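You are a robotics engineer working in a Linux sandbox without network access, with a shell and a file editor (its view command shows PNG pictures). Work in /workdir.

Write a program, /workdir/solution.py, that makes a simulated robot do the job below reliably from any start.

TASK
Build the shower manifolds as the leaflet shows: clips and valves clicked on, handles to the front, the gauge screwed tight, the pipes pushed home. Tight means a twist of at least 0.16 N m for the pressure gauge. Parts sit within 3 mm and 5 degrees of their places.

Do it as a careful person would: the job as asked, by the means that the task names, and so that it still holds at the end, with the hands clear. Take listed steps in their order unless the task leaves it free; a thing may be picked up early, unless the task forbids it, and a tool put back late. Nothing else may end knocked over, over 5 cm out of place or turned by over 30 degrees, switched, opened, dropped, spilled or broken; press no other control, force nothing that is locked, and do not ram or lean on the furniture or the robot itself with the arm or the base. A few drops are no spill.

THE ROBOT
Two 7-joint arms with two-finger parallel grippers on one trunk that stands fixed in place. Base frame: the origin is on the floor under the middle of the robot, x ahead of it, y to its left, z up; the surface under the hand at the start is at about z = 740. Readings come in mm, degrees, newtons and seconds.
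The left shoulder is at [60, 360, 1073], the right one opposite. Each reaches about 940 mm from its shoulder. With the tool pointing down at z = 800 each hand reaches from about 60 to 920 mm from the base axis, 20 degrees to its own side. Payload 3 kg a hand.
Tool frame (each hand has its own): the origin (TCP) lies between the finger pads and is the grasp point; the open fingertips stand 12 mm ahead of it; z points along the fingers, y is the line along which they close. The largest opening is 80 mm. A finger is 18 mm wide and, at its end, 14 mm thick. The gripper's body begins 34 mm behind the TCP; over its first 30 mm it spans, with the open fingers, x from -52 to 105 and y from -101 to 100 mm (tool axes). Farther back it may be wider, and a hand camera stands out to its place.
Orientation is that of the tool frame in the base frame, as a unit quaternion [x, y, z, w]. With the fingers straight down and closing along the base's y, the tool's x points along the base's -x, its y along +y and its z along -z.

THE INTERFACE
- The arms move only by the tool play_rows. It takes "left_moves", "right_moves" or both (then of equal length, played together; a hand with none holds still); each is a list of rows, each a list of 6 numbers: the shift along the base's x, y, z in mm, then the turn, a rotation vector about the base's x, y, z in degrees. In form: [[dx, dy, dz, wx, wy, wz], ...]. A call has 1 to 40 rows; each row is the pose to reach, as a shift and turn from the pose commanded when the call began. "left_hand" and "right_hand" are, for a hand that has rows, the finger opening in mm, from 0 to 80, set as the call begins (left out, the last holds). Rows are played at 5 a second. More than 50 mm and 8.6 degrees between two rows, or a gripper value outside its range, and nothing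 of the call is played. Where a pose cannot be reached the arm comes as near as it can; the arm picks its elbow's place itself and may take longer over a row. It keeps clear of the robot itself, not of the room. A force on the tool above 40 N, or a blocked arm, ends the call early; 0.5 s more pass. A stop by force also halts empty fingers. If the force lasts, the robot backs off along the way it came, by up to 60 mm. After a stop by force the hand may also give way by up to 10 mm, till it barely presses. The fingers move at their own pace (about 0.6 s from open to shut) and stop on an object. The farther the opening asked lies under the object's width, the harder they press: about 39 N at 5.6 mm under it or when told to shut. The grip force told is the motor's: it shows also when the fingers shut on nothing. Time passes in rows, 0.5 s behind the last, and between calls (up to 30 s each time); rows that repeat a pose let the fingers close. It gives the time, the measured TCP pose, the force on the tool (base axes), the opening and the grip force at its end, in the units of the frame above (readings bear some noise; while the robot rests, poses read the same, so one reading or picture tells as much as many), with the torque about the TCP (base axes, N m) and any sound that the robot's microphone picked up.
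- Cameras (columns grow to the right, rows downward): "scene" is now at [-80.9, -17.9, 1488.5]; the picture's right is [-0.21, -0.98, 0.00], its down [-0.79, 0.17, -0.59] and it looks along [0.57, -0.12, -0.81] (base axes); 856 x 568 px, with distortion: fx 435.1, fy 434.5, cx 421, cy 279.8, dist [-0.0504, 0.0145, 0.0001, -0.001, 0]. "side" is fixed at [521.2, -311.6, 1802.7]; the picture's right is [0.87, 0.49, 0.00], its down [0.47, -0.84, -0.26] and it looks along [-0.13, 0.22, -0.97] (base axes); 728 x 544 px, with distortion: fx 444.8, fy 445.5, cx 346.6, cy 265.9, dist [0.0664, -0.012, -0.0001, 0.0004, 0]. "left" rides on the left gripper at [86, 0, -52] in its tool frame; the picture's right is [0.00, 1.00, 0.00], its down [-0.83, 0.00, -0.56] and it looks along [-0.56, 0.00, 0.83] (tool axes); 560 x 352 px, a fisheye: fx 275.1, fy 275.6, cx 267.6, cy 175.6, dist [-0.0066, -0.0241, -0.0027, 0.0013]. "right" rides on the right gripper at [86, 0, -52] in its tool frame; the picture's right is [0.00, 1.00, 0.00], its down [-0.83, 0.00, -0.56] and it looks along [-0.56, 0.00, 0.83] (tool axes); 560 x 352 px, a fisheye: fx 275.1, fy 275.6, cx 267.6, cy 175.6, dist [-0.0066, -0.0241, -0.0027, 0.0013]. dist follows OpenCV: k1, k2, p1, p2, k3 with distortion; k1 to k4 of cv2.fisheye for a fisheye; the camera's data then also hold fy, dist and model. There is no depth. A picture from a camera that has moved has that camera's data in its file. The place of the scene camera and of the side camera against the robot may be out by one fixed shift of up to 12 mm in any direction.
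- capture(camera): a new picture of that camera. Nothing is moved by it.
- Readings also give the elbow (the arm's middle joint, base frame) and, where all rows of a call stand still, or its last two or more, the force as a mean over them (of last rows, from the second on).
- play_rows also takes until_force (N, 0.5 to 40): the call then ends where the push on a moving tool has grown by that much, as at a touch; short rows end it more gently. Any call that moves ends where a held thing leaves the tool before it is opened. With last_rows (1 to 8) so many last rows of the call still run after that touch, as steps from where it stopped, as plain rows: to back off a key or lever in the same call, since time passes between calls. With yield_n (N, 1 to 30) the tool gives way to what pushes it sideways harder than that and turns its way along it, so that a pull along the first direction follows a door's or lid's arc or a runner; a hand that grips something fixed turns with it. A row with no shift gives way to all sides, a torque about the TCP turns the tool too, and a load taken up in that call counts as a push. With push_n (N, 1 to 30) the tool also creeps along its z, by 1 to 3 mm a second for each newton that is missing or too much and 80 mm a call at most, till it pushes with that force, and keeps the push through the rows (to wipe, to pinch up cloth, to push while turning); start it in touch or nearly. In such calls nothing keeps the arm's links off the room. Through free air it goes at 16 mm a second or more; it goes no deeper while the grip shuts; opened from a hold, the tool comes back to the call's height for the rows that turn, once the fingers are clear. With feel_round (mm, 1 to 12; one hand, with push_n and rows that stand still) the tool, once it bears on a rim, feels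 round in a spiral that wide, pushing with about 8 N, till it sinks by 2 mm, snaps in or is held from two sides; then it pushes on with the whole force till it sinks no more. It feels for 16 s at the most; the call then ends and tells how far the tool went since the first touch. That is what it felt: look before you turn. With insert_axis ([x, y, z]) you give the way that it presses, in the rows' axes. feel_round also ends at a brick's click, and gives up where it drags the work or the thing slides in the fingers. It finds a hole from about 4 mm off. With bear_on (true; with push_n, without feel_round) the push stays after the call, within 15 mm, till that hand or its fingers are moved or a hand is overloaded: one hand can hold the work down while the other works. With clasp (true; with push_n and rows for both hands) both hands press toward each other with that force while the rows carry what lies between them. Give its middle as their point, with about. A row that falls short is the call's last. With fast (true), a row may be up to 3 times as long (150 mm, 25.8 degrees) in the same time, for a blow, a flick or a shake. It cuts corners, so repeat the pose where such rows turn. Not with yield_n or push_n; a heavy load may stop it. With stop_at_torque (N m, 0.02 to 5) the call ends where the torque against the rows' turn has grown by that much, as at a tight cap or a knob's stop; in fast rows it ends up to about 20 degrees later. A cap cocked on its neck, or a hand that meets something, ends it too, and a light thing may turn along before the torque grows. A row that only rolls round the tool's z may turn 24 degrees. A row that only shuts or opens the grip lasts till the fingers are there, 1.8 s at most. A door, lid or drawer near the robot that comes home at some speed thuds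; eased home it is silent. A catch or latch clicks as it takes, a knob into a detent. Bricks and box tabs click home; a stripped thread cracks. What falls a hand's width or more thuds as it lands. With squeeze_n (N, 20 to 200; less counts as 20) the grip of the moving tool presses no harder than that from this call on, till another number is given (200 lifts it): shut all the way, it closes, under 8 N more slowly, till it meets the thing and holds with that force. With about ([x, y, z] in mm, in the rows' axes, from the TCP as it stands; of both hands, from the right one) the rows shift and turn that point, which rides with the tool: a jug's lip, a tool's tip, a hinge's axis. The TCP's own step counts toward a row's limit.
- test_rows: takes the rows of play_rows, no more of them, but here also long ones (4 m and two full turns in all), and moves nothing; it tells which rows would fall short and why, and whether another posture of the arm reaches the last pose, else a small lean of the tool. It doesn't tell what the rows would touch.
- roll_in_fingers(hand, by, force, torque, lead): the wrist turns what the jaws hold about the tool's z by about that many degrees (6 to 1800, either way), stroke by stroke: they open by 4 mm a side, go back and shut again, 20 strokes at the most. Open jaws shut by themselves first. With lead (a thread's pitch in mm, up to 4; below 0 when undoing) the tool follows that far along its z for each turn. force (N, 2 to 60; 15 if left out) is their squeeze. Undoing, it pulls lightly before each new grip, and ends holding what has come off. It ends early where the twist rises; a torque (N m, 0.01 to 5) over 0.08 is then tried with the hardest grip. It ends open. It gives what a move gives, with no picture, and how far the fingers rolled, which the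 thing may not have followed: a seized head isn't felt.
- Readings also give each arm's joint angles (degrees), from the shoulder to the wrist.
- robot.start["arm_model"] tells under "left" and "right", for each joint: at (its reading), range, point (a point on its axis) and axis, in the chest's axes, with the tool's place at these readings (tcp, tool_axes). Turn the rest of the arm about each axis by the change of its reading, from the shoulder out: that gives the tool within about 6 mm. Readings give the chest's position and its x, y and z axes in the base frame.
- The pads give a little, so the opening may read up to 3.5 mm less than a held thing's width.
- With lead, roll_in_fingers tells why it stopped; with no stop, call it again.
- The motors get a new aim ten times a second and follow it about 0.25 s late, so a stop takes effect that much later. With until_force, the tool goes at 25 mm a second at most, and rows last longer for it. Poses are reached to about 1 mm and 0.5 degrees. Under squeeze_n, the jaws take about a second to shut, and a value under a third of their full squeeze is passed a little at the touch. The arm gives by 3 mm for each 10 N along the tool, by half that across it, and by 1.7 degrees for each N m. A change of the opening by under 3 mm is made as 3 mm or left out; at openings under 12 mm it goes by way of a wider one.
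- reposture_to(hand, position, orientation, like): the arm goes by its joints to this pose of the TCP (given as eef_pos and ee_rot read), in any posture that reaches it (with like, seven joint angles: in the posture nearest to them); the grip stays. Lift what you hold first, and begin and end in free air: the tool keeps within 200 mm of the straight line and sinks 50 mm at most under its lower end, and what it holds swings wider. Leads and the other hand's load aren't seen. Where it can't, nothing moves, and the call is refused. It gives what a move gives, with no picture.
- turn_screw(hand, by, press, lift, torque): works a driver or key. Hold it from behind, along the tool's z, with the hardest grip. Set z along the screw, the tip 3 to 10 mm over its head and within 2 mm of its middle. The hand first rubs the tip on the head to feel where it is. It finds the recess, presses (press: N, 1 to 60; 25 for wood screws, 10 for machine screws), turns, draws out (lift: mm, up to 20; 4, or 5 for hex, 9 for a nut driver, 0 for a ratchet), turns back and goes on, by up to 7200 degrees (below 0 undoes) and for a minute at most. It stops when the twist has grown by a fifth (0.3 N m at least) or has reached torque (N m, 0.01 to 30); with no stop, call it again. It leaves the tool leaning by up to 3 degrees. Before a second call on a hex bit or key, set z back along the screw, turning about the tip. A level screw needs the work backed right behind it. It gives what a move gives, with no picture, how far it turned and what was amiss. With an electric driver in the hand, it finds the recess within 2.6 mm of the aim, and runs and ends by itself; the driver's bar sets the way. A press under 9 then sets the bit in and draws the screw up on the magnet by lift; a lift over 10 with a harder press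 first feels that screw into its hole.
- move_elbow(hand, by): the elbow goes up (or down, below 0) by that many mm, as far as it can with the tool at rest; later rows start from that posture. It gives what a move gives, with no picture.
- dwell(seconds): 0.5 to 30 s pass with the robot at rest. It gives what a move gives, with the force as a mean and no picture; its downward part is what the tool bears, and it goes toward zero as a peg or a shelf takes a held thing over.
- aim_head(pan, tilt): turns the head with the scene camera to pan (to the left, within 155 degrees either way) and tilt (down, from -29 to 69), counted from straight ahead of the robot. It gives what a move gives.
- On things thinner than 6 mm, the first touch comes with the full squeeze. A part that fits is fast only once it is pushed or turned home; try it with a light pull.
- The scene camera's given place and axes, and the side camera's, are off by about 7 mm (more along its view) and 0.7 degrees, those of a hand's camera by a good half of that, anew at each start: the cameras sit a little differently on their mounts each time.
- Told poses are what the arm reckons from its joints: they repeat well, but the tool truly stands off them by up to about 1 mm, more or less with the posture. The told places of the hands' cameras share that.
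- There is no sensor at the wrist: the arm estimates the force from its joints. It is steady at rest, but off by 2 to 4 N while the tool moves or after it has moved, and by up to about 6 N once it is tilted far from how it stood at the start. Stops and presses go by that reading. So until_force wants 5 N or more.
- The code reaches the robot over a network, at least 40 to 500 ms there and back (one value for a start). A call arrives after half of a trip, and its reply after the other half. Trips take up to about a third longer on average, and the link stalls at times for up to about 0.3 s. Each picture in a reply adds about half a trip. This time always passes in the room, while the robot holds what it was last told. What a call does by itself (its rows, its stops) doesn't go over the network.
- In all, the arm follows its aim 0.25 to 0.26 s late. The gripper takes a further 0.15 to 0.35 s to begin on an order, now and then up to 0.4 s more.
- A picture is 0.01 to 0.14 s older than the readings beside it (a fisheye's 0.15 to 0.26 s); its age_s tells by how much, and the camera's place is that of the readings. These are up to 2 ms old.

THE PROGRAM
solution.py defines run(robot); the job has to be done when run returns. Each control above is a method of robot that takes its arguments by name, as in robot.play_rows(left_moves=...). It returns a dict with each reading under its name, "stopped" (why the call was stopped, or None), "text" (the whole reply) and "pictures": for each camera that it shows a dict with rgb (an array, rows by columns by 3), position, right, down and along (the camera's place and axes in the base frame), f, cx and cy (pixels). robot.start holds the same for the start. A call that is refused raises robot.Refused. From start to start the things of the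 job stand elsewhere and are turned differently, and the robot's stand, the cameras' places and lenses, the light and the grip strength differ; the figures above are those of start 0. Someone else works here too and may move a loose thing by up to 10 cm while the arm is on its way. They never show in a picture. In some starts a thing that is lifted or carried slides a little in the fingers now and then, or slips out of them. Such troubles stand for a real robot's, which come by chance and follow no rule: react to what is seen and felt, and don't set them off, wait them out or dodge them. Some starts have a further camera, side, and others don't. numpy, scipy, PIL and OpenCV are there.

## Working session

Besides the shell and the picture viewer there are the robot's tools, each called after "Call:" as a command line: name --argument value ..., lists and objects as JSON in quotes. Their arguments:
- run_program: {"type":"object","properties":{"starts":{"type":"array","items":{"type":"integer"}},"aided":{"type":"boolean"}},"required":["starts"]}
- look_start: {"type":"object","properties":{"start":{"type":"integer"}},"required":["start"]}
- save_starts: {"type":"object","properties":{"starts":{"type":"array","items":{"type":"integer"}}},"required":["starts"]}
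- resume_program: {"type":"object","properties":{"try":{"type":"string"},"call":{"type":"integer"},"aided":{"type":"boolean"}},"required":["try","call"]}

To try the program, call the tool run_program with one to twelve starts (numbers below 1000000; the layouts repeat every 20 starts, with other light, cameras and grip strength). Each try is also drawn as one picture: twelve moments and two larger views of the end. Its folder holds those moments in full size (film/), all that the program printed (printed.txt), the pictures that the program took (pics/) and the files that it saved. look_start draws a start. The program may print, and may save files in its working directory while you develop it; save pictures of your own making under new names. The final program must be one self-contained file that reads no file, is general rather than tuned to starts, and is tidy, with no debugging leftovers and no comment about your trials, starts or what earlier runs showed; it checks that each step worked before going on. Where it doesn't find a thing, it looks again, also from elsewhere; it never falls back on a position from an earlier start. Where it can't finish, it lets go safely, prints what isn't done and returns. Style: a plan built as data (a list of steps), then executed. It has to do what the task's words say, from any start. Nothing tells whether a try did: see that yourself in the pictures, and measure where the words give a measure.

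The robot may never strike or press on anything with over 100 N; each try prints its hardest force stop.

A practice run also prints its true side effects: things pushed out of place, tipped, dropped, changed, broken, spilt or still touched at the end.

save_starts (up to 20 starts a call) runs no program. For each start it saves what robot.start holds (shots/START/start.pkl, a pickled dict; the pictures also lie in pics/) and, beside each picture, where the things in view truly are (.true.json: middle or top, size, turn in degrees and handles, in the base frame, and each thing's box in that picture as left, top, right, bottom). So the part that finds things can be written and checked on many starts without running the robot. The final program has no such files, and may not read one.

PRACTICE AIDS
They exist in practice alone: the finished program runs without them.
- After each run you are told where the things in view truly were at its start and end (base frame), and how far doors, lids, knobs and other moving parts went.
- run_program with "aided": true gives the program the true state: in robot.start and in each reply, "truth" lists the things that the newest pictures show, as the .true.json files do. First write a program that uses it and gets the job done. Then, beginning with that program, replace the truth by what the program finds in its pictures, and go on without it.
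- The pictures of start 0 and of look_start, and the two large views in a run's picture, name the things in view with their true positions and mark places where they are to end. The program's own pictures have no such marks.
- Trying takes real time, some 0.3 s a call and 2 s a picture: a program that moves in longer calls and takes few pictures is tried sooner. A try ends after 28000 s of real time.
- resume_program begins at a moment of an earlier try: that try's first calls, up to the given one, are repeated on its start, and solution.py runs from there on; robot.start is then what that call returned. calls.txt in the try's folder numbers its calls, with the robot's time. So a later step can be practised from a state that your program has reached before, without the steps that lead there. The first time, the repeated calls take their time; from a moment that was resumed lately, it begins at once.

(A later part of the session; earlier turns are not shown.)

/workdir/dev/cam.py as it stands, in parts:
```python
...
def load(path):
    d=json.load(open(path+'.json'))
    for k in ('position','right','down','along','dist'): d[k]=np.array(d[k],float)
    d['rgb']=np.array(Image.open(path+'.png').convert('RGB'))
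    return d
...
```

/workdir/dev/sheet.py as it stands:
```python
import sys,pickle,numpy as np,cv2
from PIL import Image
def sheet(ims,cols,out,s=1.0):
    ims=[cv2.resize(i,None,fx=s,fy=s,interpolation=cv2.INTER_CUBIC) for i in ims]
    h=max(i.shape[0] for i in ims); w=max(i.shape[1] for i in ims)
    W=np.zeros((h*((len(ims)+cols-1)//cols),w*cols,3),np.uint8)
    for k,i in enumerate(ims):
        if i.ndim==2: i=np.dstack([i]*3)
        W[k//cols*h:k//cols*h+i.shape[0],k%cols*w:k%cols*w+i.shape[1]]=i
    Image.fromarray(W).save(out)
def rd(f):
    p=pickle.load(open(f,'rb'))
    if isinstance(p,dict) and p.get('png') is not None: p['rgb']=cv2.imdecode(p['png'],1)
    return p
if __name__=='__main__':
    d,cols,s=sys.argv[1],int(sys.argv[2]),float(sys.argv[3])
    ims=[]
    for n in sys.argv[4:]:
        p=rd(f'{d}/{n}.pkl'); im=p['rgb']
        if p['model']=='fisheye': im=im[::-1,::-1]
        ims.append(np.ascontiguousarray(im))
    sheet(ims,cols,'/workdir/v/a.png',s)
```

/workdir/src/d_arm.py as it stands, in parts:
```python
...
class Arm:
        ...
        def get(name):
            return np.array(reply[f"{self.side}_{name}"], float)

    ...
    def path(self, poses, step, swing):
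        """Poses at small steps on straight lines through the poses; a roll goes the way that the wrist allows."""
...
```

```bash
cd /workdir && for r in 039_start500 039_start504 039_start506 039_start507 039_start508; do echo $r; awk '/^## gauge/{f=1} /^## red valve 1/{f=0} f' runs/$r/log.txt | grep -E "way|hand': 0\.0|roll|touch|sits|until_force': 7" | sed -E 's/ err \[[^]]*\]//; s/ q \[[^]]*\]//' | cut -c1-330; done
```

```text
039_start500
  way mount gauge 1 right right [ 404.3 -536.   781.8] [ 505.4 -164.   788.4] None
  [231.2] R at [ 404.4 -536.9  788.3] ypr [ 0.   0.  29.9] F [1.3 0.3 1. ] T [-0.02, 0.11, -0.16] op 49.1 g 39.2 {'right_hand': 0.0}  
  [239.5] R at [ 506.1 -163.7  831.8] ypr [ 0.1  0.  30.3] F [0.8 0.  1. ] T [0.0, 0.06, 0.03] op 49.1 g 38.5 {'until_force': 7} stopped in row 11 (right hand): FORCE 
  touch 7.3
  [307.0] R at [ 504.9 -164.7  827.9] ypr [   0.1   -0.3 -120.7] F [1.7 0.2 0.3] T [0.01, 0.11, -0.05] op 74.3 g 0.1 roll  ['fingers rolled: 1050.0', 'strokes: 7']
  [365.6] R at [ 504.3 -165.2  827.4] ypr [-0.6  0.1 83.7] F [ 0.9  1.  -0.8] T [-0.01, 0.06, -0.25] op 74.8 g 0.0 roll the twist at the wrist rose to the torque asked for ['fingers rolled: 389.0', 'strokes: 6', 'stopped: the twist at the wrist rose to the torque asked for']
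  [379.4] R at [ 504.5 -165.1  828.1] ypr [-0.5  0.2 74.3] F [0.5 0.2 0. ] T [-0.03, -0.16, -0.07] op 73.4 g 0.0 roll the twist at the wrist rose to the torque asked for ['fingers rolled: 2.0', 'strokes: 2', 'stopped: the twist at the wrist rose to the torque asked for']
  sits gauge 0.94 [-0.2 -0.1 -0.2] [-0.1 -0.2 -0. ]
039_start504
  way mount gauge 1 right right [ 441.5 -389.1  782.3] [555.9 -14.9 789.4] None
  [228.3] R at [ 441.1 -389.   788.6] ypr [ 0.   0.2 30.1] F [-0.9 -1.4  1.8] T [0.13, -0.14, -0.02] op 48.9 g 35.3 {'right_hand': 0.0}  
  [237.1] R at [556.4 -15.7 832.4] ypr [ 0.1 -0.2 30.4] F [-3.   0.5  3. ] T [-0.11, -0.48, 0.23] op 48.9 g 35.4 {'until_force': 7} stopped in row 12 (right hand): FORCE 
  touch 6.3
  [307.2] R at [555.  -16.3 829.8] ypr [   0.1   -0.9 -100.1] F [-0.6 -0.1  0.9] T [-0.13, -0.2, -0.04] op 74.0 g 0.1 roll  ['fingers rolled: 1030.0', 'strokes: 7']
  [365.9] R at [555.  -15.2 829.7] ypr [-1.   0.3 84.9] F [-3.4 -0.9  0.7] T [0.03, -0.39, -0.01] op 74.2 g 0.0 roll the twist at the wrist rose to the torque asked for ['fingers rolled: 414.0', 'strokes: 6', 'stopped: the twist at the wrist rose to the torque asked for']
  [380.0] R at [555.5 -15.6 830. ] ypr [-0.7  0.4 72.6] F [-1.9  0.3  0.1] T [-0.13, -0.27, -0.03] op 74.8 g 0.1 roll the twist at the wrist rose to the torque asked for ['fingers rolled: 8.0', 'strokes: 2', 'stopped: the twist at the wrist rose to the torque asked for']
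  sits gauge 0.94 [-0.3  0.2 -0.1] [ 0.  -0.3  0. ]
039_start506
  way mount gauge 12 right right [ 510.6 -562.1  782.3] [ 605.7 -217.4  789.5] None
  [254.8] R at [ 509.3 -562.   789.2] ypr [ -0.1   0.4 105.1] F [-2.   0.2  0.7] T [-0.08, -0.34, -0.1] op 48.9 g 37.8 {'right_hand': 0.0}  
  [263.9] R at [ 606.5 -216.5  833.5] ypr [ 0.2  0.1 15.1] F [-1.   0.5 -1.1] T [-0.04, -0.26, -0.06] op 48.9 g 37.1 {'until_force': 7} stopped in row 12 (right hand): FORCE 
  touch 6.9
  [331.9] R at [ 605.  -217.5  828.3] ypr [  -0.3   -1.  -125.7] F [-1.7  0.1 -1.5] T [0.04, -0.21, -0.16] op 73.8 g 0.1 roll  ['fingers rolled: 1040.0', 'strokes: 7']
  [382.2] R at [ 604.9 -216.9  826.7] ypr [-1.2  0.7 60.8] F [-2.6 -0.3 -0.3] T [0.07, -0.43, -0.02] op 73.8 g 0.0 roll the twist at the wrist rose to the torque asked for ['fingers rolled: 389.0', 'strokes: 5', 'stopped: the twist at the wrist rose to the torque asked for']
  [395.8] R at [ 605.  -217.2  827. ] ypr [-1.   0.8 58.2] F [-0.6  0.8 -1.7] T [0.04, -0.1, -0.09] op 73.6 g 0.1 roll the twist at the wrist rose to the torque asked for ['fingers rolled: 1.0', 'strokes: 2', 'stopped: the twist at the wrist rose to the torque asked for']
  sits gauge 0.91 [0.5 0.  0.2] [-0.1 -0.2  0. ]
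039_start507
  way mount gauge 2 right right [ 387.7 -535.2  782. ] [ 506.1 -163.8  789.5] None
  [439.8] R at [ 387.7 -534.5  788.8] ypr [ 0.  -0.1 59.7] F [ 2.  -0.1 -0.5] T [0.13, 0.24, 0.11] op 49.0 g 37.4 {'right_hand': 0.0}  
  [451.4] R at [ 506.8 -163.6  832.9] ypr [ 0.3 -0.2 30. ] F [ 1.6 -0.3  0.9] T [0.14, 0.35, 0.0] op 49.0 g 37.2 {'until_force': 7} stopped in row 12 (right hand): FORCE 
  touch 6.5
  [519.1] R at [ 505.9 -163.1  828.7] ypr [  0.2  -0.1 -51.1] F [ 2.3 -0.2 -0.8] T [0.06, 0.35, 0.09] op 73.7 g 0.0 roll  ['fingers rolled: 980.0', 'strokes: 6']
  [570.3] R at [ 505.7 -162.9  826.9] ypr [ 0.2 -0.6 71.6] F [ 1.6 -0.2  0.1] T [0.15, 0.18, -0.09] op 74.1 g 0.1 roll the twist at the wrist rose to the torque asked for ['fingers rolled: 447.0', 'strokes: 5', 'stopped: the twist at the wrist rose to the torque asked for']
  [584.5] R at [ 506.1 -162.5  827.3] ypr [ 0.4 -0.5 66.2] F [-0.2 -0.1 -1.8] T [0.13, 0.15, -0.01] op 73.7 g 0.1 roll the twist at the wrist rose to the torque asked for ['fingers rolled: 2.0', 'strokes: 2', 'stopped: the twist at the wrist rose to the torque asked for']
  sits gauge 0.9 [-0.7  0.4 -0.4] [ 0.1 -0.2 -0. ]
039_start508
  way mount gauge 1 right right [ 421.7 -349.9  782.3] [555.1 -14.5 789.3] None
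  [274.1] R at [ 422.3 -349.8  788.5] ypr [ 0.1  0.1 29.8] F [1.6 0.4 0.4] T [0.03, 0.11, 0.09] op 49.0 g 35.8 {'right_hand': 0.0}  
  [283.0] R at [555.6 -13.2 832.7] ypr [ 0.  -0.1 30. ] F [ 0.5 -0.5 -0.6] T [0.08, 0.27, 0.06] op 49.0 g 35.9 {'until_force': 7} stopped in row 12 (right hand): FORCE 
  touch 6.4
  [350.1] R at [554.2 -15.6 827.4] ypr [  -0.9    0.1 -100.3] F [ 2.2 -0.9 -0.5] T [0.05, 0.29, -0.02] op 74.2 g 0.1 roll  ['fingers rolled: 1030.0', 'strokes: 7']
  [408.8] R at [554.7 -15.  826.4] ypr [  0.3   1.  140. ] F [ 2.8 -0.7 -1.4] T [-0.08, 0.23, -0.15] op 73.8 g 0.2 roll the twist at the wrist rose to the torque asked for ['fingers rolled: 415.0', 'strokes: 6', 'stopped: the twist at the wrist rose to the torque asked for']
  [422.5] R at [554.4 -14.4 826.6] ypr [  0.    0.7 134.7] F [ 3.4 -0.6 -2.3] T [0.0, 0.28, -0.01] op 73.6 g 0.0 roll the twist at the wrist rose to the torque asked for ['fingers rolled: 1.0', 'strokes: 2', 'stopped: the twist at the wrist rose to the torque asked for']
  sits gauge 0.81 [-0.2 -0.3 -0.6] [ 0.1 -0.  -0. ]
```

```bash
cd /workdir && ls shots | head -3; ls shots/0 shots/0/pics; python3 - <<'P'
import json,glob
names=set()
for f in glob.glob('/workdir/shots/*/pics/*.true.json')+glob.glob('/workdir/shots/*/*.true.json'):
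    d=json.load(open(f))
    for t in (d if isinstance(d,list) else d.get('things',d)):
        names.add((t['name'],tuple(sorted(t))) if isinstance(t,dict) else t)
print(names)
P
python3 - <<'P'
import cv2,glob,numpy as np
best=None
for n in range(600,610):
    for f in sorted(glob.glob(f'/workdir/runs/045_start{n}/pics/000_scene.png')): print(f)
P
```

```text
0
1
10
shots/0:
pics
start.pkl

shots/0/pics:
000_left.json
000_left.png
000_left.true.json
000_right.json
000_right.png
000_right.true.json
000_scene.json
000_scene.png
000_scene.true.json
000_side.json
000_side.png
000_side.true.json
{('saddle clip', ('box', 'centre', 'foot_top_z', 'name', 'size', 'tilt', 'yaw')), ('blue pipe tail', ('box', 'centre', 'foot_top_z', 'name', 'size', 'tilt', 'yaw')), ('red pipe tail', ('centre', 'foot_top_z', 'name', 'size', 'tilt', 'yaw')), ('cold manifold', ('box', 'centre', 'foot_top_z', 'name', 'size', 'tilt', 'yaw')), ('red push-fit valve', ('box', 'centre', 'foot_top_z', 'name', 'size', 'tilt', 'yaw')), ('saddle clip', ('centre', 'foot_top_z', 'name', 'size', 'tilt', 'yaw')), ('blue pipe tail', ('centre', 'foot_top_z', 'name', 'size', 'tilt', 'yaw')), ('blue push-fit valve', ('box', 'centre', 'foot_top_z', 'name', 'size', 'tilt', 'yaw')), ('red push-fit valve', ('centre', 'foot_top_z', 'name', 'size', 'tilt', 'yaw')), ('blue push-fit valve', ('centre', 'foot_top_z', 'name', 'size', 'tilt', 'yaw')), ('hot manifold', ('box', 'centre', 'foot_top_z', 'name', 'size', 'tilt', 'yaw')), ('red pipe tail', ('box', 'centre', 'foot_top_z', 'name', 'size', 'tilt', 'yaw'))}
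/workdir/runs/045_start600/pics/000_scene.png
/workdir/runs/045_start601/pics/000_scene.png
/workdir/runs/045_start602/pics/000_scene.png
/workdir/runs/045_start603/pics/000_scene.png
/workdir/runs/045_start604/pics/000_scene.png
/workdir/runs/045_start605/pics/000_scene.png
/workdir/runs/045_start606/pics/000_scene.png
/workdir/runs/045_start607/pics/000_scene.png
/workdir/runs/045_start608/pics/000_scene.png
/workdir/runs/045_start609/pics/000_scene.png
```

View /workdir/start0/pics/000_scene.png

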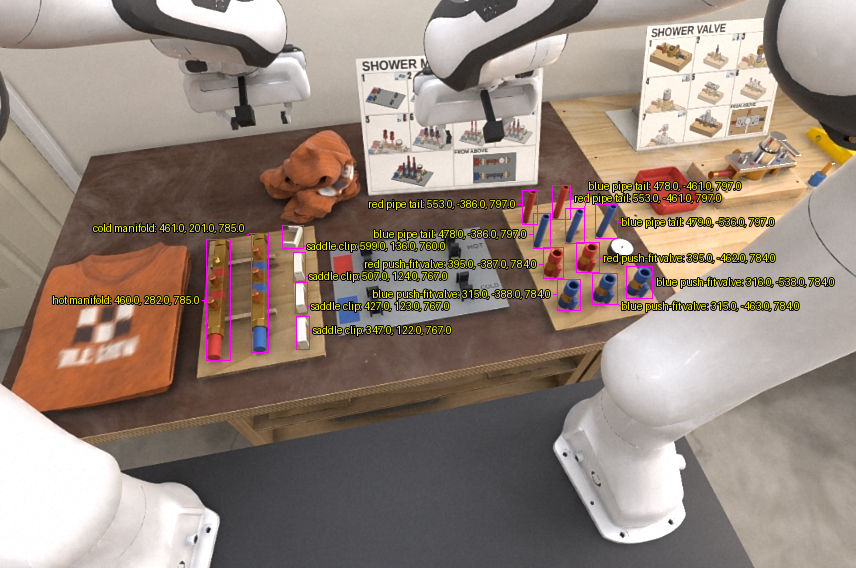

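Call:
run_program --starts '[610,611,612,613,614,615,616,617,618,619]'

```text
start 610: the program ran to its end; ended at 731 s after 406 calls; force stops 1, the hardest at 40 N; side effects: none; picture: runs/046_start610/film.png
truly, at the start (base frame, mm): hot manifold middle [544.0, 229.0, 785.0], turned 1.0 degrees; red pipe tail middle [646.0, -423.0, 797.0], turned -93.0 degrees; red pipe tail middle [642.0, -498.0, 797.0], turned -93.0 degrees; cold manifold middle [546.0, 148.0, 785.0], turned 1.0 degrees; blue pipe tail middle [571.0, -420.0, 797.0], turned -93.0 degrees; blue pipe tail middle [568.0, -495.0, 797.0], turned -93.0 degrees; blue pipe tail middle [564.0, -570.0, 797.0], turned -93.0 degrees; red push-fit valve middle [488.0, -416.0, 784.0], turned -93.0 degrees; red push-fit valve middle [485.0, -491.0, 784.0], turned -93.0 degrees; blue push-fit valve middle [408.0, -412.0, 784.0], turned -93.0 degrees; blue push-fit valve middle [405.0, -487.0, 784.0], turned -93.0 degrees; blue push-fit valve middle [402.0, -562.0, 784.0], turned -93.0 degrees; saddle clip middle [433.0, 69.0, 767.0], turned -89.0 degrees; saddle clip middle [513.0, 71.0, 767.0], turned -89.0 degrees; saddle clip middle [593.0, 72.0, 767.0], turned -89.0 degrees; saddle clip middle [673.0, 74.0, 767.0], turned -89.0 degrees
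truly, at the end (base frame, mm): hot manifold middle [605.0, -140.0, 784.0], turned -90.0 degrees; red pipe tail middle [606.0, -161.0, 876.0], turned -91.0 degrees; red pipe tail middle [606.0, -106.0, 876.0], turned -91.0 degrees; cold manifold middle [495.0, -140.0, 784.0], turned -90.0 degrees; blue pipe tail middle [495.0, -216.0, 876.0], turned -177.0 degrees; blue pipe tail middle [496.0, -161.0, 876.0], turned -122.0 degrees; blue pipe tail middle [495.0, -106.0, 876.0], turned -121.0 degrees; red push-fit valve middle [597.0, -106.0, 821.0], turned -90.0 degrees; red push-fit valve middle [598.0, -161.0, 821.0], turned -89.0 degrees; blue push-fit valve middle [487.0, -216.0, 821.0], turned -90.0 degrees; blue push-fit valve middle [487.0, -106.0, 821.0], turned -90.0 degrees; blue push-fit valve middle [488.0, -161.0, 821.0], turned -90.0 degrees; saddle clip middle [495.0, -68.0, 777.0], turned -90.0 degrees; saddle clip middle [605.0, -68.0, 777.0], turned -90.0 degrees; saddle clip middle [495.0, -252.0, 777.0], turned -90.0 degrees; saddle clip middle [605.0, -252.0, 777.0], turned -90.0 degrees
blue pipe 1: the blue pipe slipped out of the fingers

start 611: the program ran to its end; ended at 706 s after 356 calls; force stops 0; side effects: none; picture: runs/046_start611/film.png
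truly, at the start (base frame, mm): hot manifold middle [523.0, 336.0, 785.0], turned -1.0 degrees; red pipe tail middle [606.0, -330.0, 797.0], turned -91.0 degrees; red pipe tail middle [605.0, -405.0, 797.0], turned -91.0 degrees; cold manifold middle [522.0, 255.0, 785.0], turned -1.0 degrees; blue pipe tail middle [531.0, -329.0, 797.0], turned -91.0 degrees; blue pipe tail middle [530.0, -404.0, 797.0], turned -91.0 degrees; blue pipe tail middle [529.0, -479.0, 797.0], turned -91.0 degrees; red push-fit valve middle [448.0, -328.0, 784.0], turned -91.0 degrees; red push-fit valve middle [447.0, -403.0, 784.0], turned -91.0 degrees; blue push-fit valve middle [368.0, -328.0, 784.0], turned -91.0 degrees; blue push-fit valve middle [367.0, -403.0, 784.0], turned -91.0 degrees; blue push-fit valve middle [366.0, -478.0, 784.0], turned -91.0 degrees; saddle clip middle [407.0, 179.0, 767.0], turned -91.0 degrees; saddle clip middle [487.0, 178.0, 767.0], turned -91.0 degrees; saddle clip middle [563.0, 166.0, 760.0], turned 48.0 degrees; saddle clip middle [647.0, 176.0, 767.0], turned -91.0 degrees
truly, at the end (base frame, mm): hot manifold middle [555.0, -40.0, 784.0], turned -90.0 degrees; red pipe tail middle [555.0, -62.0, 876.0], turned -90.0 degrees; red pipe tail middle [555.0, -7.0, 876.0], turned -89.0 degrees; cold manifold middle [445.0, -40.0, 784.0], turned -90.0 degrees; blue pipe tail middle [445.0, -6.0, 876.0], turned -90.0 degrees; blue pipe tail middle [445.0, -61.0, 876.0], turned -91.0 degrees; blue pipe tail middle [446.0, -115.0, 876.0], turned -90.0 degrees; red push-fit valve middle [547.0, -61.0, 821.0], turned -90.0 degrees; red push-fit valve middle [547.0, -6.0, 821.0], turned -90.0 degrees; blue push-fit valve middle [438.0, -116.0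, 821.0], turned -89.0 degrees; blue push-fit valve middle [437.0, -61.0, 821.0], turned -90.0 degrees; blue push-fit valve middle [437.0, -6.0, 821.0], turned -90.0 degrees; saddle clip middle [445.0, 32.0, 777.0], turned -90.0 degrees; saddle clip middle [555.0, 32.0, 777.0], turned -90.0 degrees; saddle clip middle [445.0, -152.0, 777.0], turned 90.0 degrees; saddle clip middle [555.0, -152.0, 777.0], turned 90.0 degrees

start 612: the program ran to its end; ended at 935 s after 532 calls; force stops 1, the hardest at 40 N; side effects: none; picture: runs/046_start612/film.png
truly, at the start (base frame, mm): hot manifold middle [526.0, 334.0, 785.0], turned 0.0 degrees; red pipe tail middle [595.0, -340.0, 797.0], turned -88.0 degrees; red pipe tail middle [598.0, -415.0, 797.0], turned -88.0 degrees; cold manifold middle [526.0, 253.0, 785.0], turned 0.0 degrees; blue pipe tail middle [520.0, -342.0, 797.0], turned -88.0 degrees; blue pipe tail middle [523.0, -417.0, 797.0], turned -88.0 degrees; blue pipe tail middle [525.0, -492.0, 797.0], turned -88.0 degrees; red push-fit valve middle [437.0, -345.0, 784.0], turned -88.0 degrees; red push-fit valve middle [440.0, -420.0, 784.0], turned -88.0 degrees; blue push-fit valve middle [358.0, -348.0, 784.0], turned -88.0 degrees; blue push-fit valve middle [360.0, -423.0, 784.0], turned -88.0 degrees; blue push-fit valve middle [363.0, -498.0, 784.0], turned -88.0 degrees; saddle clip middle [412.0, 176.0, 767.0], turned -90.0 degrees; saddle clip middle [492.0, 176.0, 767.0], turned -90.0 degrees; saddle clip middle [572.0, 176.0, 767.0], turned -90.0 degrees; saddle clip middle [652.0, 176.0, 767.0], turned -90.0 degrees
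truly, at the end (base frame, mm): hot manifold middle [555.0, -40.0, 784.0], turned -90.0 degrees; red pipe tail middle [555.0, -7.0, 876.0], turned -89.0 degrees; red pipe tail middle [555.0, -61.0, 876.0], turned -90.0 degrees; cold manifold middle [445.0, -40.0, 784.0], turned -90.0 degrees; blue pipe tail middle [446.0, -5.0, 876.0], turned -89.0 degrees; blue pipe tail middle [446.0, -116.0, 876.0], turned -87.0 degrees; blue pipe tail middle [446.0, -61.0, 876.0], turned -88.0 degrees; red push-fit valve middle [547.0, -6.0, 821.0], turned -91.0 degrees; red push-fit valve middle [547.0, -61.0, 821.0], turned -91.0 degrees; blue push-fit valve middle [438.0, -116.0, 821.0], turned -89.0 degrees; blue push-fit valve middle [438.0, -61.0, 821.0], turned -89.0 degrees; blue push-fit valve middle [438.0, -5.0, 821.0], turned -91.0 degrees; saddle clip middle [445.0, 32.0, 777.0], turned -91.0 degrees; saddle clip middle [555.0, 32.0, 777.0], turned -90.0 degrees; saddle clip middle [445.0, -152.0, 777.0], turned -90.0 degrees; saddle clip middle [555.0, -152.0, 777.0], turned 90.0 degrees
cold right clip: the clip is not where it was
hot right clip: the clip is not where it was

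start 613: the program ran to its end; ended at 690 s after 375 calls; force stops 0; side effects: none; picture: runs/046_start613/film.png
truly, at the start (base frame, mm): hot manifold middle [471.0, 382.0, 785.0], turned -1.0 degrees; red pipe tail middle [584.0, -279.0, 797.0], turned -91.0 degrees; red pipe tail middle [582.0, -354.0, 797.0], turned -91.0 degrees; cold manifold middle [469.0, 301.0, 785.0], turned -1.0 degrees; blue pipe tail middle [509.0, -278.0, 797.0], turned -91.0 degrees; blue pipe tail middle [507.0, -353.0, 797.0], turned -91.0 degrees; blue pipe tail middle [506.0, -428.0, 797.0], turned -91.0 degrees; red push-fit valve middle [426.0, -277.0, 784.0], turned -91.0 degrees; red push-fit valve middle [404.0, -369.0, 763.0], turned -143.0 degrees; blue push-fit valve middle [346.0, -275.0, 784.0], turned -91.0 degrees; blue push-fit valve middle [345.0, -350.0, 784.0], turned -91.0 degrees; blue push-fit valve middle [343.0, -425.0, 784.0], turned -91.0 degrees; saddle clip middle [353.0, 227.0, 767.0], turned -91.0 degrees; saddle clip middle [433.0, 225.0, 767.0], turned -91.0 degrees; saddle clip middle [513.0, 223.0, 767.0], turned -91.0 degrees; saddle clip middle [593.0, 221.0, 767.0], turned -91.0 degrees
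truly, at the end (base frame, mm): hot manifold middle [555.0, 10.0, 784.0], turned -90.0 degrees; red pipe tail middle [556.0, -11.0, 876.0], turned -89.0 degrees; red pipe tail middle [556.0, 45.0, 876.0], turned -89.0 degrees; cold manifold middle [445.0, 11.0, 784.0], turned -90.0 degrees; blue pipe tail middle [446.0, -11.0, 876.0], turned -91.0 degrees; blue pipe tail middle [446.0, -66.0, 876.0], turned -90.0 degrees; blue pipe tail middle [445.0, 44.0, 876.0], turned -91.0 degrees; red push-fit valve middle [547.0, 45.0, 821.0], turned -90.0 degrees; red push-fit valve middle [547.0, -11.0, 821.0], turned -89.0 degrees; blue push-fit valve middle [438.0, -10.0, 821.0], turned -90.0 degrees; blue push-fit valve middle [438.0, -65.0, 821.0], turned -90.0 degrees; blue push-fit valve middle [438.0, 45.0, 821.0], turned -91.0 degrees; saddle clip middle [555.0, -102.0, 777.0], turned -90.0 degrees; saddle clip middle [445.0, 82.0, 777.0], turned -90.0 degrees; saddle clip middle [445.0, -102.0, 777.0], turned -90.0 degrees; saddle clip middle [555.0, 82.0, 777.0], turned -90.0 degrees

start 614: the program ran to its end; ended at 2042 s after 1025 calls; force stops 0; side effects: none; picture: runs/046_start614/film.png
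truly, at the start (base frame, mm): hot manifold middle [477.0, 224.0, 785.0], turned -1.0 degrees; red pipe tail middle [594.0, -404.0, 797.0], turned -89.0 degrees; red pipe tail middle [596.0, -479.0, 797.0], turned -89.0 degrees; cold manifold middle [475.0, 143.0, 785.0], turned -1.0 degrees; blue pipe tail middle [519.0, -405.0, 797.0], turned -89.0 degrees; blue pipe tail middle [521.0, -480.0, 797.0], turned -89.0 degrees; blue pipe tail middle [522.0, -555.0, 797.0], turned -89.0 degrees; red push-fit valve middle [437.0, -406.0, 784.0], turned -89.0 degrees; red push-fit valve middle [438.0, -481.0, 784.0], turned -89.0 degrees; blue push-fit valve middle [357.0, -408.0, 784.0], turned -89.0 degrees; blue push-fit valve middle [358.0, -483.0, 784.0], turned -89.0 degrees; blue push-fit valve middle [362.0, -547.0, 784.0], turned 17.0 degrees; saddle clip middle [359.0, 69.0, 767.0], turned -91.0 degrees; saddle clip middle [439.0, 67.0, 767.0], turned -91.0 degrees; saddle clip middle [519.0, 65.0, 767.0], turned -91.0 degrees; saddle clip middle [618.0, 73.0, 760.0], turned 111.0 degrees
truly, at the end (base frame, mm): hot manifold middle [555.0, -140.0, 784.0], turned -90.0 degrees; red pipe tail middle [555.0, -162.0, 876.0], turned -89.0 degrees; red pipe tail middle [555.0, -106.0, 876.0], turned -89.0 degrees; cold manifold middle [445.0, -140.0, 784.0], turned -90.0 degrees; blue pipe tail middle [446.0, -106.0, 876.0], turned -118.0 degrees; blue pipe tail middle [445.0, -216.0, 876.0], turned -119.0 degrees; blue pipe tail middle [445.0, -161.0, 876.0], turned -119.0 degrees; red push-fit valve middle [547.0, -106.0, 821.0], turned -90.0 degrees; red push-fit valve middle [547.0, -161.0, 821.0], turned -90.0 degrees; blue push-fit valve middle [438.0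, -216.0, 821.0], turned -90.0 degrees; blue push-fit valve middle [438.0, -161.0, 821.0], turned -90.0 degrees; blue push-fit valve middle [438.0, -106.0, 821.0], turned -88.0 degrees; saddle clip middle [445.0, -68.0, 777.0], turned -90.0 degrees; saddle clip middle [555.0, -68.0, 777.0], turned -90.0 degrees; saddle clip middle [555.0, -252.0, 777.0], turned -90.0 degrees; saddle clip middle [445.0, -252.0, 777.0], turned 90.0 degrees
cold right clip: the clip slipped out of the fingers
cold right clip: the clip is not where it was
cold right clip: the clip is not where it was
hot right clip: the clip is not where it was
hot right clip: the clip is not where it was
blue valve 2: the blue valve slipped out of the fingers

start 615: the program ran to its end; ended at 740 s after 411 calls; force stops 1, the hardest at 40 N; side effects: none; picture: runs/046_start615/film.png
truly, at the start (base frame, mm): hot manifold middle [531.0, 328.0, 785.0], turned -2.0 degrees; red pipe tail middle [649.0, -305.0, 797.0], turned -88.0 degrees; red pipe tail middle [652.0, -380.0, 797.0], turned -88.0 degrees; cold manifold middle [528.0, 247.0, 785.0], turned -2.0 degrees; blue pipe tail middle [574.0, -308.0, 797.0], turned -88.0 degrees; blue pipe tail middle [577.0, -383.0, 797.0], turned -88.0 degrees; blue pipe tail middle [579.0, -458.0, 797.0], turned -88.0 degrees; red push-fit valve middle [491.0, -311.0, 784.0], turned -88.0 degrees; red push-fit valve middle [494.0, -386.0, 784.0], turned -88.0 degrees; blue push-fit valve middle [411.0, -314.0, 784.0], turned -88.0 degrees; blue push-fit valve middle [424.0, -415.0, 764.0], turned 107.0 degrees; blue push-fit valve middle [417.0, -464.0, 784.0], turned -88.0 degrees; saddle clip middle [428.0, 166.0, 760.0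], turned 18.0 degrees; saddle clip middle [490.0, 172.0, 767.0], turned -92.0 degrees; saddle clip middle [570.0, 168.0, 767.0], turned -92.0 degrees; saddle clip middle [635.0, 165.0, 760.0], turned 69.0 degrees
truly, at the end (base frame, mm): hot manifold middle [605.0, -40.0, 784.0], turned -90.0 degrees; red pipe tail middle [605.0, -61.0, 876.0], turned -90.0 degrees; red pipe tail middle [606.0, -6.0, 876.0], turned -88.0 degrees; cold manifold middle [495.0, -39.0, 784.0], turned -90.0 degrees; blue pipe tail middle [496.0, -4.0, 876.0], turned -89.0 degrees; blue pipe tail middle [496.0, -59.0, 876.0], turned -89.0 degrees; blue pipe tail middle [496.0, -115.0, 876.0], turned -87.0 degrees; red push-fit valve middle [598.0, -6.0, 821.0], turned -91.0 degrees; red push-fit valve middle [597.0, -61.0, 821.0], turned -91.0 degrees; blue push-fit valve middle [488.0, -60.0, 821.0], turned -90.0 degrees; blue push-fit valve middle [488.0, -115.0, 821.0], turned -89.0 degrees; blue push-fit valve middle [487.0, -5.0, 821.0], turned -90.0 degrees; saddle clip middle [495.0, -152.0, 777.0], turned 90.0 degrees; saddle clip middle [605.0, 32.0, 777.0], turned -90.0 degrees; saddle clip middle [495.0, 32.0, 777.0], turned -90.0 degrees; saddle clip middle [605.0, -152.0, 777.0], turned 90.0 degrees

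start 616: the program ran to its end; ended at 642 s after 348 calls; force stops 1, the hardest at 40 N; side effects: none; picture: runs/046_start616/film.png
truly, at the start (base frame, mm): hot manifold middle [476.0, 334.0, 785.0], turned -1.0 degrees; red pipe tail middle [598.0, -334.0, 797.0], turned -90.0 degrees; red pipe tail middle [599.0, -409.0, 797.0], turned -90.0 degrees; cold manifold middle [475.0, 253.0, 785.0], turned -1.0 degrees; blue pipe tail middle [523.0, -334.0, 797.0], turned -90.0 degrees; blue pipe tail middle [524.0, -409.0, 797.0], turned -90.0 degrees; blue pipe tail middle [525.0, -484.0, 797.0], turned -90.0 degrees; red push-fit valve middle [441.0, -335.0, 784.0], turned -90.0 degrees; red push-fit valve middle [441.0, -410.0, 784.0], turned -90.0 degrees; blue push-fit valve middle [361.0, -336.0, 784.0], turned -90.0 degrees; blue push-fit valve middle [361.0, -411.0, 784.0], turned -90.0 degrees; blue push-fit valve middle [362.0, -486.0, 784.0], turned -90.0 degrees; saddle clip middle [360.0, 179.0, 767.0], turned -91.0 degrees; saddle clip middle [440.0, 177.0, 767.0], turned -91.0 degrees; saddle clip middle [503.0, 170.0, 760.0], turned 54.0 degrees; saddle clip middle [600.0, 174.0, 767.0], turned -91.0 degrees
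truly, at the end (base frame, mm): hot manifold middle [555.0, -40.0, 784.0], turned -90.0 degrees; red pipe tail middle [555.0, -6.0, 876.0], turned -89.0 degrees; red pipe tail middle [556.0, -61.0, 876.0], turned -87.0 degrees; cold manifold middle [446.0, -40.0, 784.0], turned -90.0 degrees; blue pipe tail middle [446.0, -6.0, 876.0], turned -90.0 degrees; blue pipe tail middle [445.0, -117.0, 876.0], turned -89.0 degrees; blue pipe tail middle [446.0, -62.0, 876.0], turned -90.0 degrees; red push-fit valve middle [547.0, -6.0, 821.0], turned -90.0 degrees; red push-fit valve middle [547.0, -61.0, 821.0], turned -89.0 degrees; blue push-fit valve middle [438.0, -116.0, 821.0], turned -90.0 degrees; blue push-fit valve middle [438.0, -61.0, 821.0], turned -89.0 degrees; blue push-fit valve middle [438.0, -6.0, 821.0], turned -90.0 degrees; saddle clip middle [555.0, 32.0, 777.0], turned -90.0 degrees; saddle clip middle [445.0, -152.0, 777.0], turned -90.0 degrees; saddle clip middle [555.0, -152.0, 777.0], turned 90.0 degrees; saddle clip middle [445.0, 32.0, 777.0], turned -90.0 degrees

start 617: the program ran to its end; ended at 850 s after 419 calls; force stops 0; side effects: none; picture: runs/046_start617/film.png
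truly, at the start (base frame, mm): hot manifold middle [484.0, 283.0, 785.0], turned -2.0 degrees; red pipe tail middle [607.0, -367.0, 797.0], turned -91.0 degrees; red pipe tail middle [606.0, -442.0, 797.0], turned -91.0 degrees; cold manifold middle [481.0, 202.0, 785.0], turned -2.0 degrees; blue pipe tail middle [532.0, -366.0, 797.0], turned -91.0 degrees; blue pipe tail middle [531.0, -441.0, 797.0], turned -91.0 degrees; blue pipe tail middle [531.0, -516.0, 797.0], turned -91.0 degrees; red push-fit valve middle [450.0, -365.0, 784.0], turned -91.0 degrees; red push-fit valve middle [449.0, -440.0, 784.0], turned -91.0 degrees; blue push-fit valve middle [370.0, -364.0, 784.0], turned -91.0 degrees; blue push-fit valve middle [369.0, -473.0, 763.0], turned -118.0 degrees; blue push-fit valve middle [368.0, -514.0, 784.0], turned -91.0 degrees; saddle clip middle [365.0, 128.0, 767.0], turned -92.0 degrees; saddle clip middle [445.0, 126.0, 767.0], turned -92.0 degrees; saddle clip middle [543.0, 141.0, 760.0], turned 125.0 degrees; saddle clip middle [605.0, 121.0, 767.0], turned -92.0 degrees
truly, at the end (base frame, mm): hot manifold middle [555.0, -90.0, 784.0], turned -90.0 degrees; red pipe tail middle [556.0, -111.0, 876.0], turned -91.0 degrees; red pipe tail middle [556.0, -57.0, 876.0], turned -90.0 degrees; cold manifold middle [445.0, -90.0, 784.0], turned -90.0 degrees; blue pipe tail middle [446.0, -56.0, 876.0], turned -91.0 degrees; blue pipe tail middle [446.0, -166.0, 876.0], turned -89.0 degrees; blue pipe tail middle [447.0, -110.0, 876.0], turned -90.0 degrees; red push-fit valve middle [548.0, -56.0, 821.0], turned -90.0 degrees; red push-fit valve middle [548.0, -111.0, 821.0], turned -90.0 degrees; blue push-fit valve middle [438.0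, -110.0, 821.0], turned -90.0 degrees; blue push-fit valve middle [438.0, -166.0, 821.0], turned -89.0 degrees; blue push-fit valve middle [438.0, -55.0, 821.0], turned -90.0 degrees; saddle clip middle [445.0, -18.0, 777.0], turned -90.0 degrees; saddle clip middle [555.0, -18.0, 777.0], turned -90.0 degrees; saddle clip middle [555.0, -202.0, 777.0], turned 90.0 degrees; saddle clip middle [445.0, -202.0, 777.0], turned -90.0 degrees

start 618: the program ran to its end; ended at 663 s after 354 calls; force stops 0; side effects: none; picture: runs/046_start618/film.png
truly, at the start (base frame, mm): hot manifold middle [430.0, 336.0, 785.0], turned 0.0 degrees; red pipe tail middle [533.0, -323.0, 797.0], turned -89.0 degrees; red pipe tail middle [534.0, -398.0, 797.0], turned -89.0 degrees; cold manifold middle [430.0, 255.0, 785.0], turned 0.0 degrees; blue pipe tail middle [458.0, -324.0, 797.0], turned -89.0 degrees; blue pipe tail middle [459.0, -399.0, 797.0], turned -89.0 degrees; blue pipe tail middle [459.0, -474.0, 797.0], turned -89.0 degrees; red push-fit valve middle [360.0, -340.0, 763.0], turned 98.0 degrees; red push-fit valve middle [376.0, -400.0, 784.0], turned -89.0 degrees; blue push-fit valve middle [295.0, -326.0, 784.0], turned -89.0 degrees; blue push-fit valve middle [296.0, -401.0, 784.0], turned -89.0 degrees; blue push-fit valve middle [297.0, -476.0, 784.0], turned -89.0 degrees; saddle clip middle [316.0, 178.0, 767.0], turned -90.0 degrees; saddle clip middle [396.0, 178.0, 767.0], turned -90.0 degrees; saddle clip middle [476.0, 179.0, 767.0], turned -90.0 degrees; saddle clip middle [556.0, 179.0, 767.0], turned -90.0 degrees
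truly, at the end (base frame, mm): hot manifold middle [505.0, -39.0, 784.0], turned -90.0 degrees; red pipe tail middle [505.0, -6.0, 876.0], turned -89.0 degrees; red pipe tail middle [505.0, -61.0, 876.0], turned -88.0 degrees; cold manifold middle [395.0, -38.0, 784.0], turned -90.0 degrees; blue pipe tail middle [396.0, -114.0, 876.0], turned -88.0 degrees; blue pipe tail middle [396.0, -60.0, 876.0], turned -89.0 degrees; blue pipe tail middle [396.0, -5.0, 876.0], turned -89.0 degrees; red push-fit valve middle [497.0, -60.0, 821.0], turned -89.0 degrees; red push-fit valve middle [497.0, -5.0, 821.0], turned -90.0 degrees; blue push-fit valve middle [388.0, -4.0, 821.0], turned -90.0 degrees; blue push-fit valve middle [388.0, -114.0, 821.0], turned -89.0 degrees; blue push-fit valve middle [388.0, -59.0, 821.0], turned -89.0 degrees; saddle clip middle [505.0, -152.0, 777.0], turned -90.0 degrees; saddle clip middle [395.0, 32.0, 777.0], turned -91.0 degrees; saddle clip middle [505.0, 32.0, 777.0], turned -90.0 degrees; saddle clip middle [395.0, -152.0, 777.0], turned -90.0 degrees

start 619: the program ran to its end; ended at 713 s after 376 calls; force stops 1, the hardest at 40 N; side effects: none; picture: runs/046_start619/film.png
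truly, at the start (base frame, mm): hot manifold middle [532.0, 375.0, 785.0], turned 0.0 degrees; red pipe tail middle [638.0, -255.0, 797.0], turned -89.0 degrees; red pipe tail middle [640.0, -330.0, 797.0], turned -89.0 degrees; cold manifold middle [532.0, 294.0, 785.0], turned 0.0 degrees; blue pipe tail middle [563.0, -257.0, 797.0], turned -89.0 degrees; blue pipe tail middle [565.0, -332.0, 797.0], turned -89.0 degrees; blue pipe tail middle [567.0, -407.0, 797.0], turned -89.0 degrees; red push-fit valve middle [471.0, -236.0, 763.0], turned 14.0 degrees; red push-fit valve middle [482.0, -334.0, 784.0], turned -89.0 degrees; blue push-fit valve middle [400.0, -261.0, 784.0], turned -89.0 degrees; blue push-fit valve middle [402.0, -336.0, 784.0], turned -89.0 degrees; blue push-fit valve middle [404.0, -411.0, 784.0], turned -89.0 degrees; saddle clip middle [418.0, 217.0, 767.0], turned -90.0 degrees; saddle clip middle [498.0, 217.0, 767.0], turned -90.0 degrees; saddle clip middle [578.0, 217.0, 767.0], turned -90.0 degrees; saddle clip middle [658.0, 217.0, 767.0], turned -90.0 degrees
truly, at the end (base frame, mm): hot manifold middle [606.0, 10.0, 784.0], turned -90.0 degrees; red pipe tail middle [606.0, -11.0, 876.0], turned -88.0 degrees; red pipe tail middle [607.0, 44.0, 876.0], turned -89.0 degrees; cold manifold middle [495.0, 10.0, 784.0], turned -90.0 degrees; blue pipe tail middle [495.0, 43.0, 876.0], turned -89.0 degrees; blue pipe tail middle [495.0, -66.0, 876.0], turned -89.0 degrees; blue pipe tail middle [495.0, -11.0, 876.0], turned -89.0 degrees; red push-fit valve middle [598.0, -11.0, 821.0], turned -89.0 degrees; red push-fit valve middle [598.0, 44.0, 821.0], turned -90.0 degrees; blue push-fit valve middle [487.0, 44.0, 821.0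], turned -90.0 degrees; blue push-fit valve middle [487.0, -66.0, 821.0], turned -90.0 degrees; blue push-fit valve middle [487.0, -11.0, 821.0], turned -91.0 degrees; saddle clip middle [495.0, 82.0, 777.0], turned -90.0 degrees; saddle clip middle [495.0, -102.0, 777.0], turned -90.0 degrees; saddle clip middle [605.0, 82.0, 777.0], turned -91.0 degrees; saddle clip middle [605.0, -102.0, 777.0], turned -90.0 degrees
```

```bash
cd /workdir && python3 - <<'P'
import glob,cv2,numpy as np,sys
sys.path.insert(0,'dev')
from sheet import sheet
ims=[]
for n in range(610,620):
    fs=sorted(glob.glob(f'runs/046_start{n}/pics/*.png'),key=lambda f:int(f.split('/')[-1].split('_')[0]))
    im=cv2.imread(fs[-3])[::-1,::-1,::-1]
    im=np.ascontiguousarray(im[30:310,130:450]); cv2.putText(im,str(n),(4,18),0,0.6,(255,255,0),2); ims.append(im)
    print(n,[l.split()[1] for l in open(f'runs/046_start{n}/calls.txt') if 'roll_in' in l])
sheet(ims,5,'/tmp/a.png')
P
ls runs/046_start614/pics | grep png | sort -n | tr '\n' ' ' | sed 's/_left.png/L/g; s/_right.png/R/g'
```

```text
610 ['313.7', '363.8', '377.6']
611 ['372.0', '423.3', '437.8']
612 ['598.7', '647.4', '661.2']
613 ['308.2', '358.4', '373.2']
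614 ['1655.2', '1705.2', '1719.2']
615 ['351.8', '403.6', '418.1']
616 ['319.2', '369.6', '383.5']
617 ['375.9', '435.8', '450.1']
618 ['296.9', '348.1', '362.0']
619 ['311.0', '360.8', '374.1']
000L 000R 000_scene.png 000_side.png 006R 009R 013R 016R 020R 024R 027R 031R 037L 041L 044L 048L 052L 056L 059L 063L 067L 071L 074L 078L 086L 091L 095L 102L 107L 110L 117L 127L 131L 138L 144L 147L 159R 162R 165R 169R 172R 176R 181L 185L 188L 194R 197R 200R 204R 207R 210R 214R 217R 220R 226L 229L 232L 238R 241R 244R 250L 253L 256L 262R 265R 268R 274L 277L 280L 286R 289R 292R 298L 301L 304L 307L 311L 314L 317L 322R 326R 329R 334L 337L 340L 344L 347L 350L 355R 358R 362R 365R 368R 371R 374R 378R 381R 384R 387R 390R 393R 397R 400R 405L 408L 411L 417R 420R 423R 429L 432L 435L 438L 441L 444L 447L 453R 456R 459R 464L 467L 470L 474L 477L 480L 485R 488R 491R 494R 498R 501R 504R 507R 510R 513R 516R 519R 523R 526R 529R 534L 537L 540L 545R 548R 551R 557L 563L 569L 575L 578R 588R 593R 598L 601L 604L 607L 611L 614L 617L 622R 625R 628R 633L 636L 639L 642L 646L 649L 654R 657R 660R 663R 666R 669R 672R 675R 678R 682R 685R 688R 691R 694R 697R 702L 705L 708L 713R 717R 720R 725L 728L 731L 734L 737L 741L 744L 749R 752R 755R 760L 763L 766L 769L 772L 775L 780R 784R 787R 790R 793R 796R 799R 802R 805R 808R 811R 814R 817R 820R 824R 829L 832L 835L 840R 843R 846R 852L 858L 864L 870L 874R 883R 888R 891R 898R 906R 909R 915R 920R 923R 929R 934R 937R 943R 952R 955R 963R 966R 969R 972R 978R 983R 986R 992R 1000R 1003R 1006R 1010R 1013R 1019R 1024R 1027R 1033R 1038R 1041R 1047R 1052R 1055R 1061R 1068R 1071R 1077R 1082R 1085R 1088R 1091R 
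```

View /tmp/a.png

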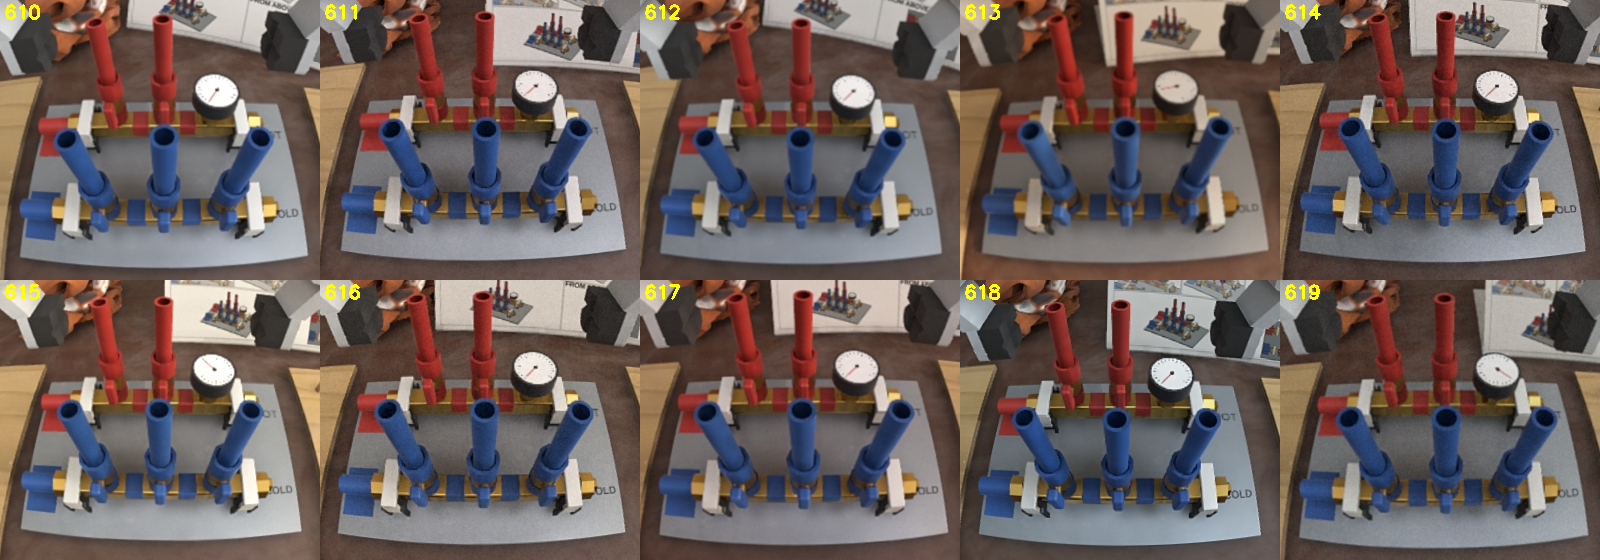

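```bash
cd /workdir && python3 - <<'P'
import glob,cv2,numpy as np,sys
sys.path.insert(0,'dev')
from sheet import sheet
ims=[]
for n in '147L 159R 162R 165R 298L 301L 432L 557L 563L 598L 725L 852L'.split():
    im=cv2.imread(f"runs/046_start614/pics/{n[:-1]}_{'left' if n[-1]=='L' else 'right'}.png")[::-1,::-1,::-1]
    im=np.ascontiguousarray(im[:,30:530]); cv2.putText(im,n,(4,18),0,0.6,(255,255,0),2); ims.append(im)
sheet(ims,3,'/tmp/a.png')
P
```

```text
(no output)
```

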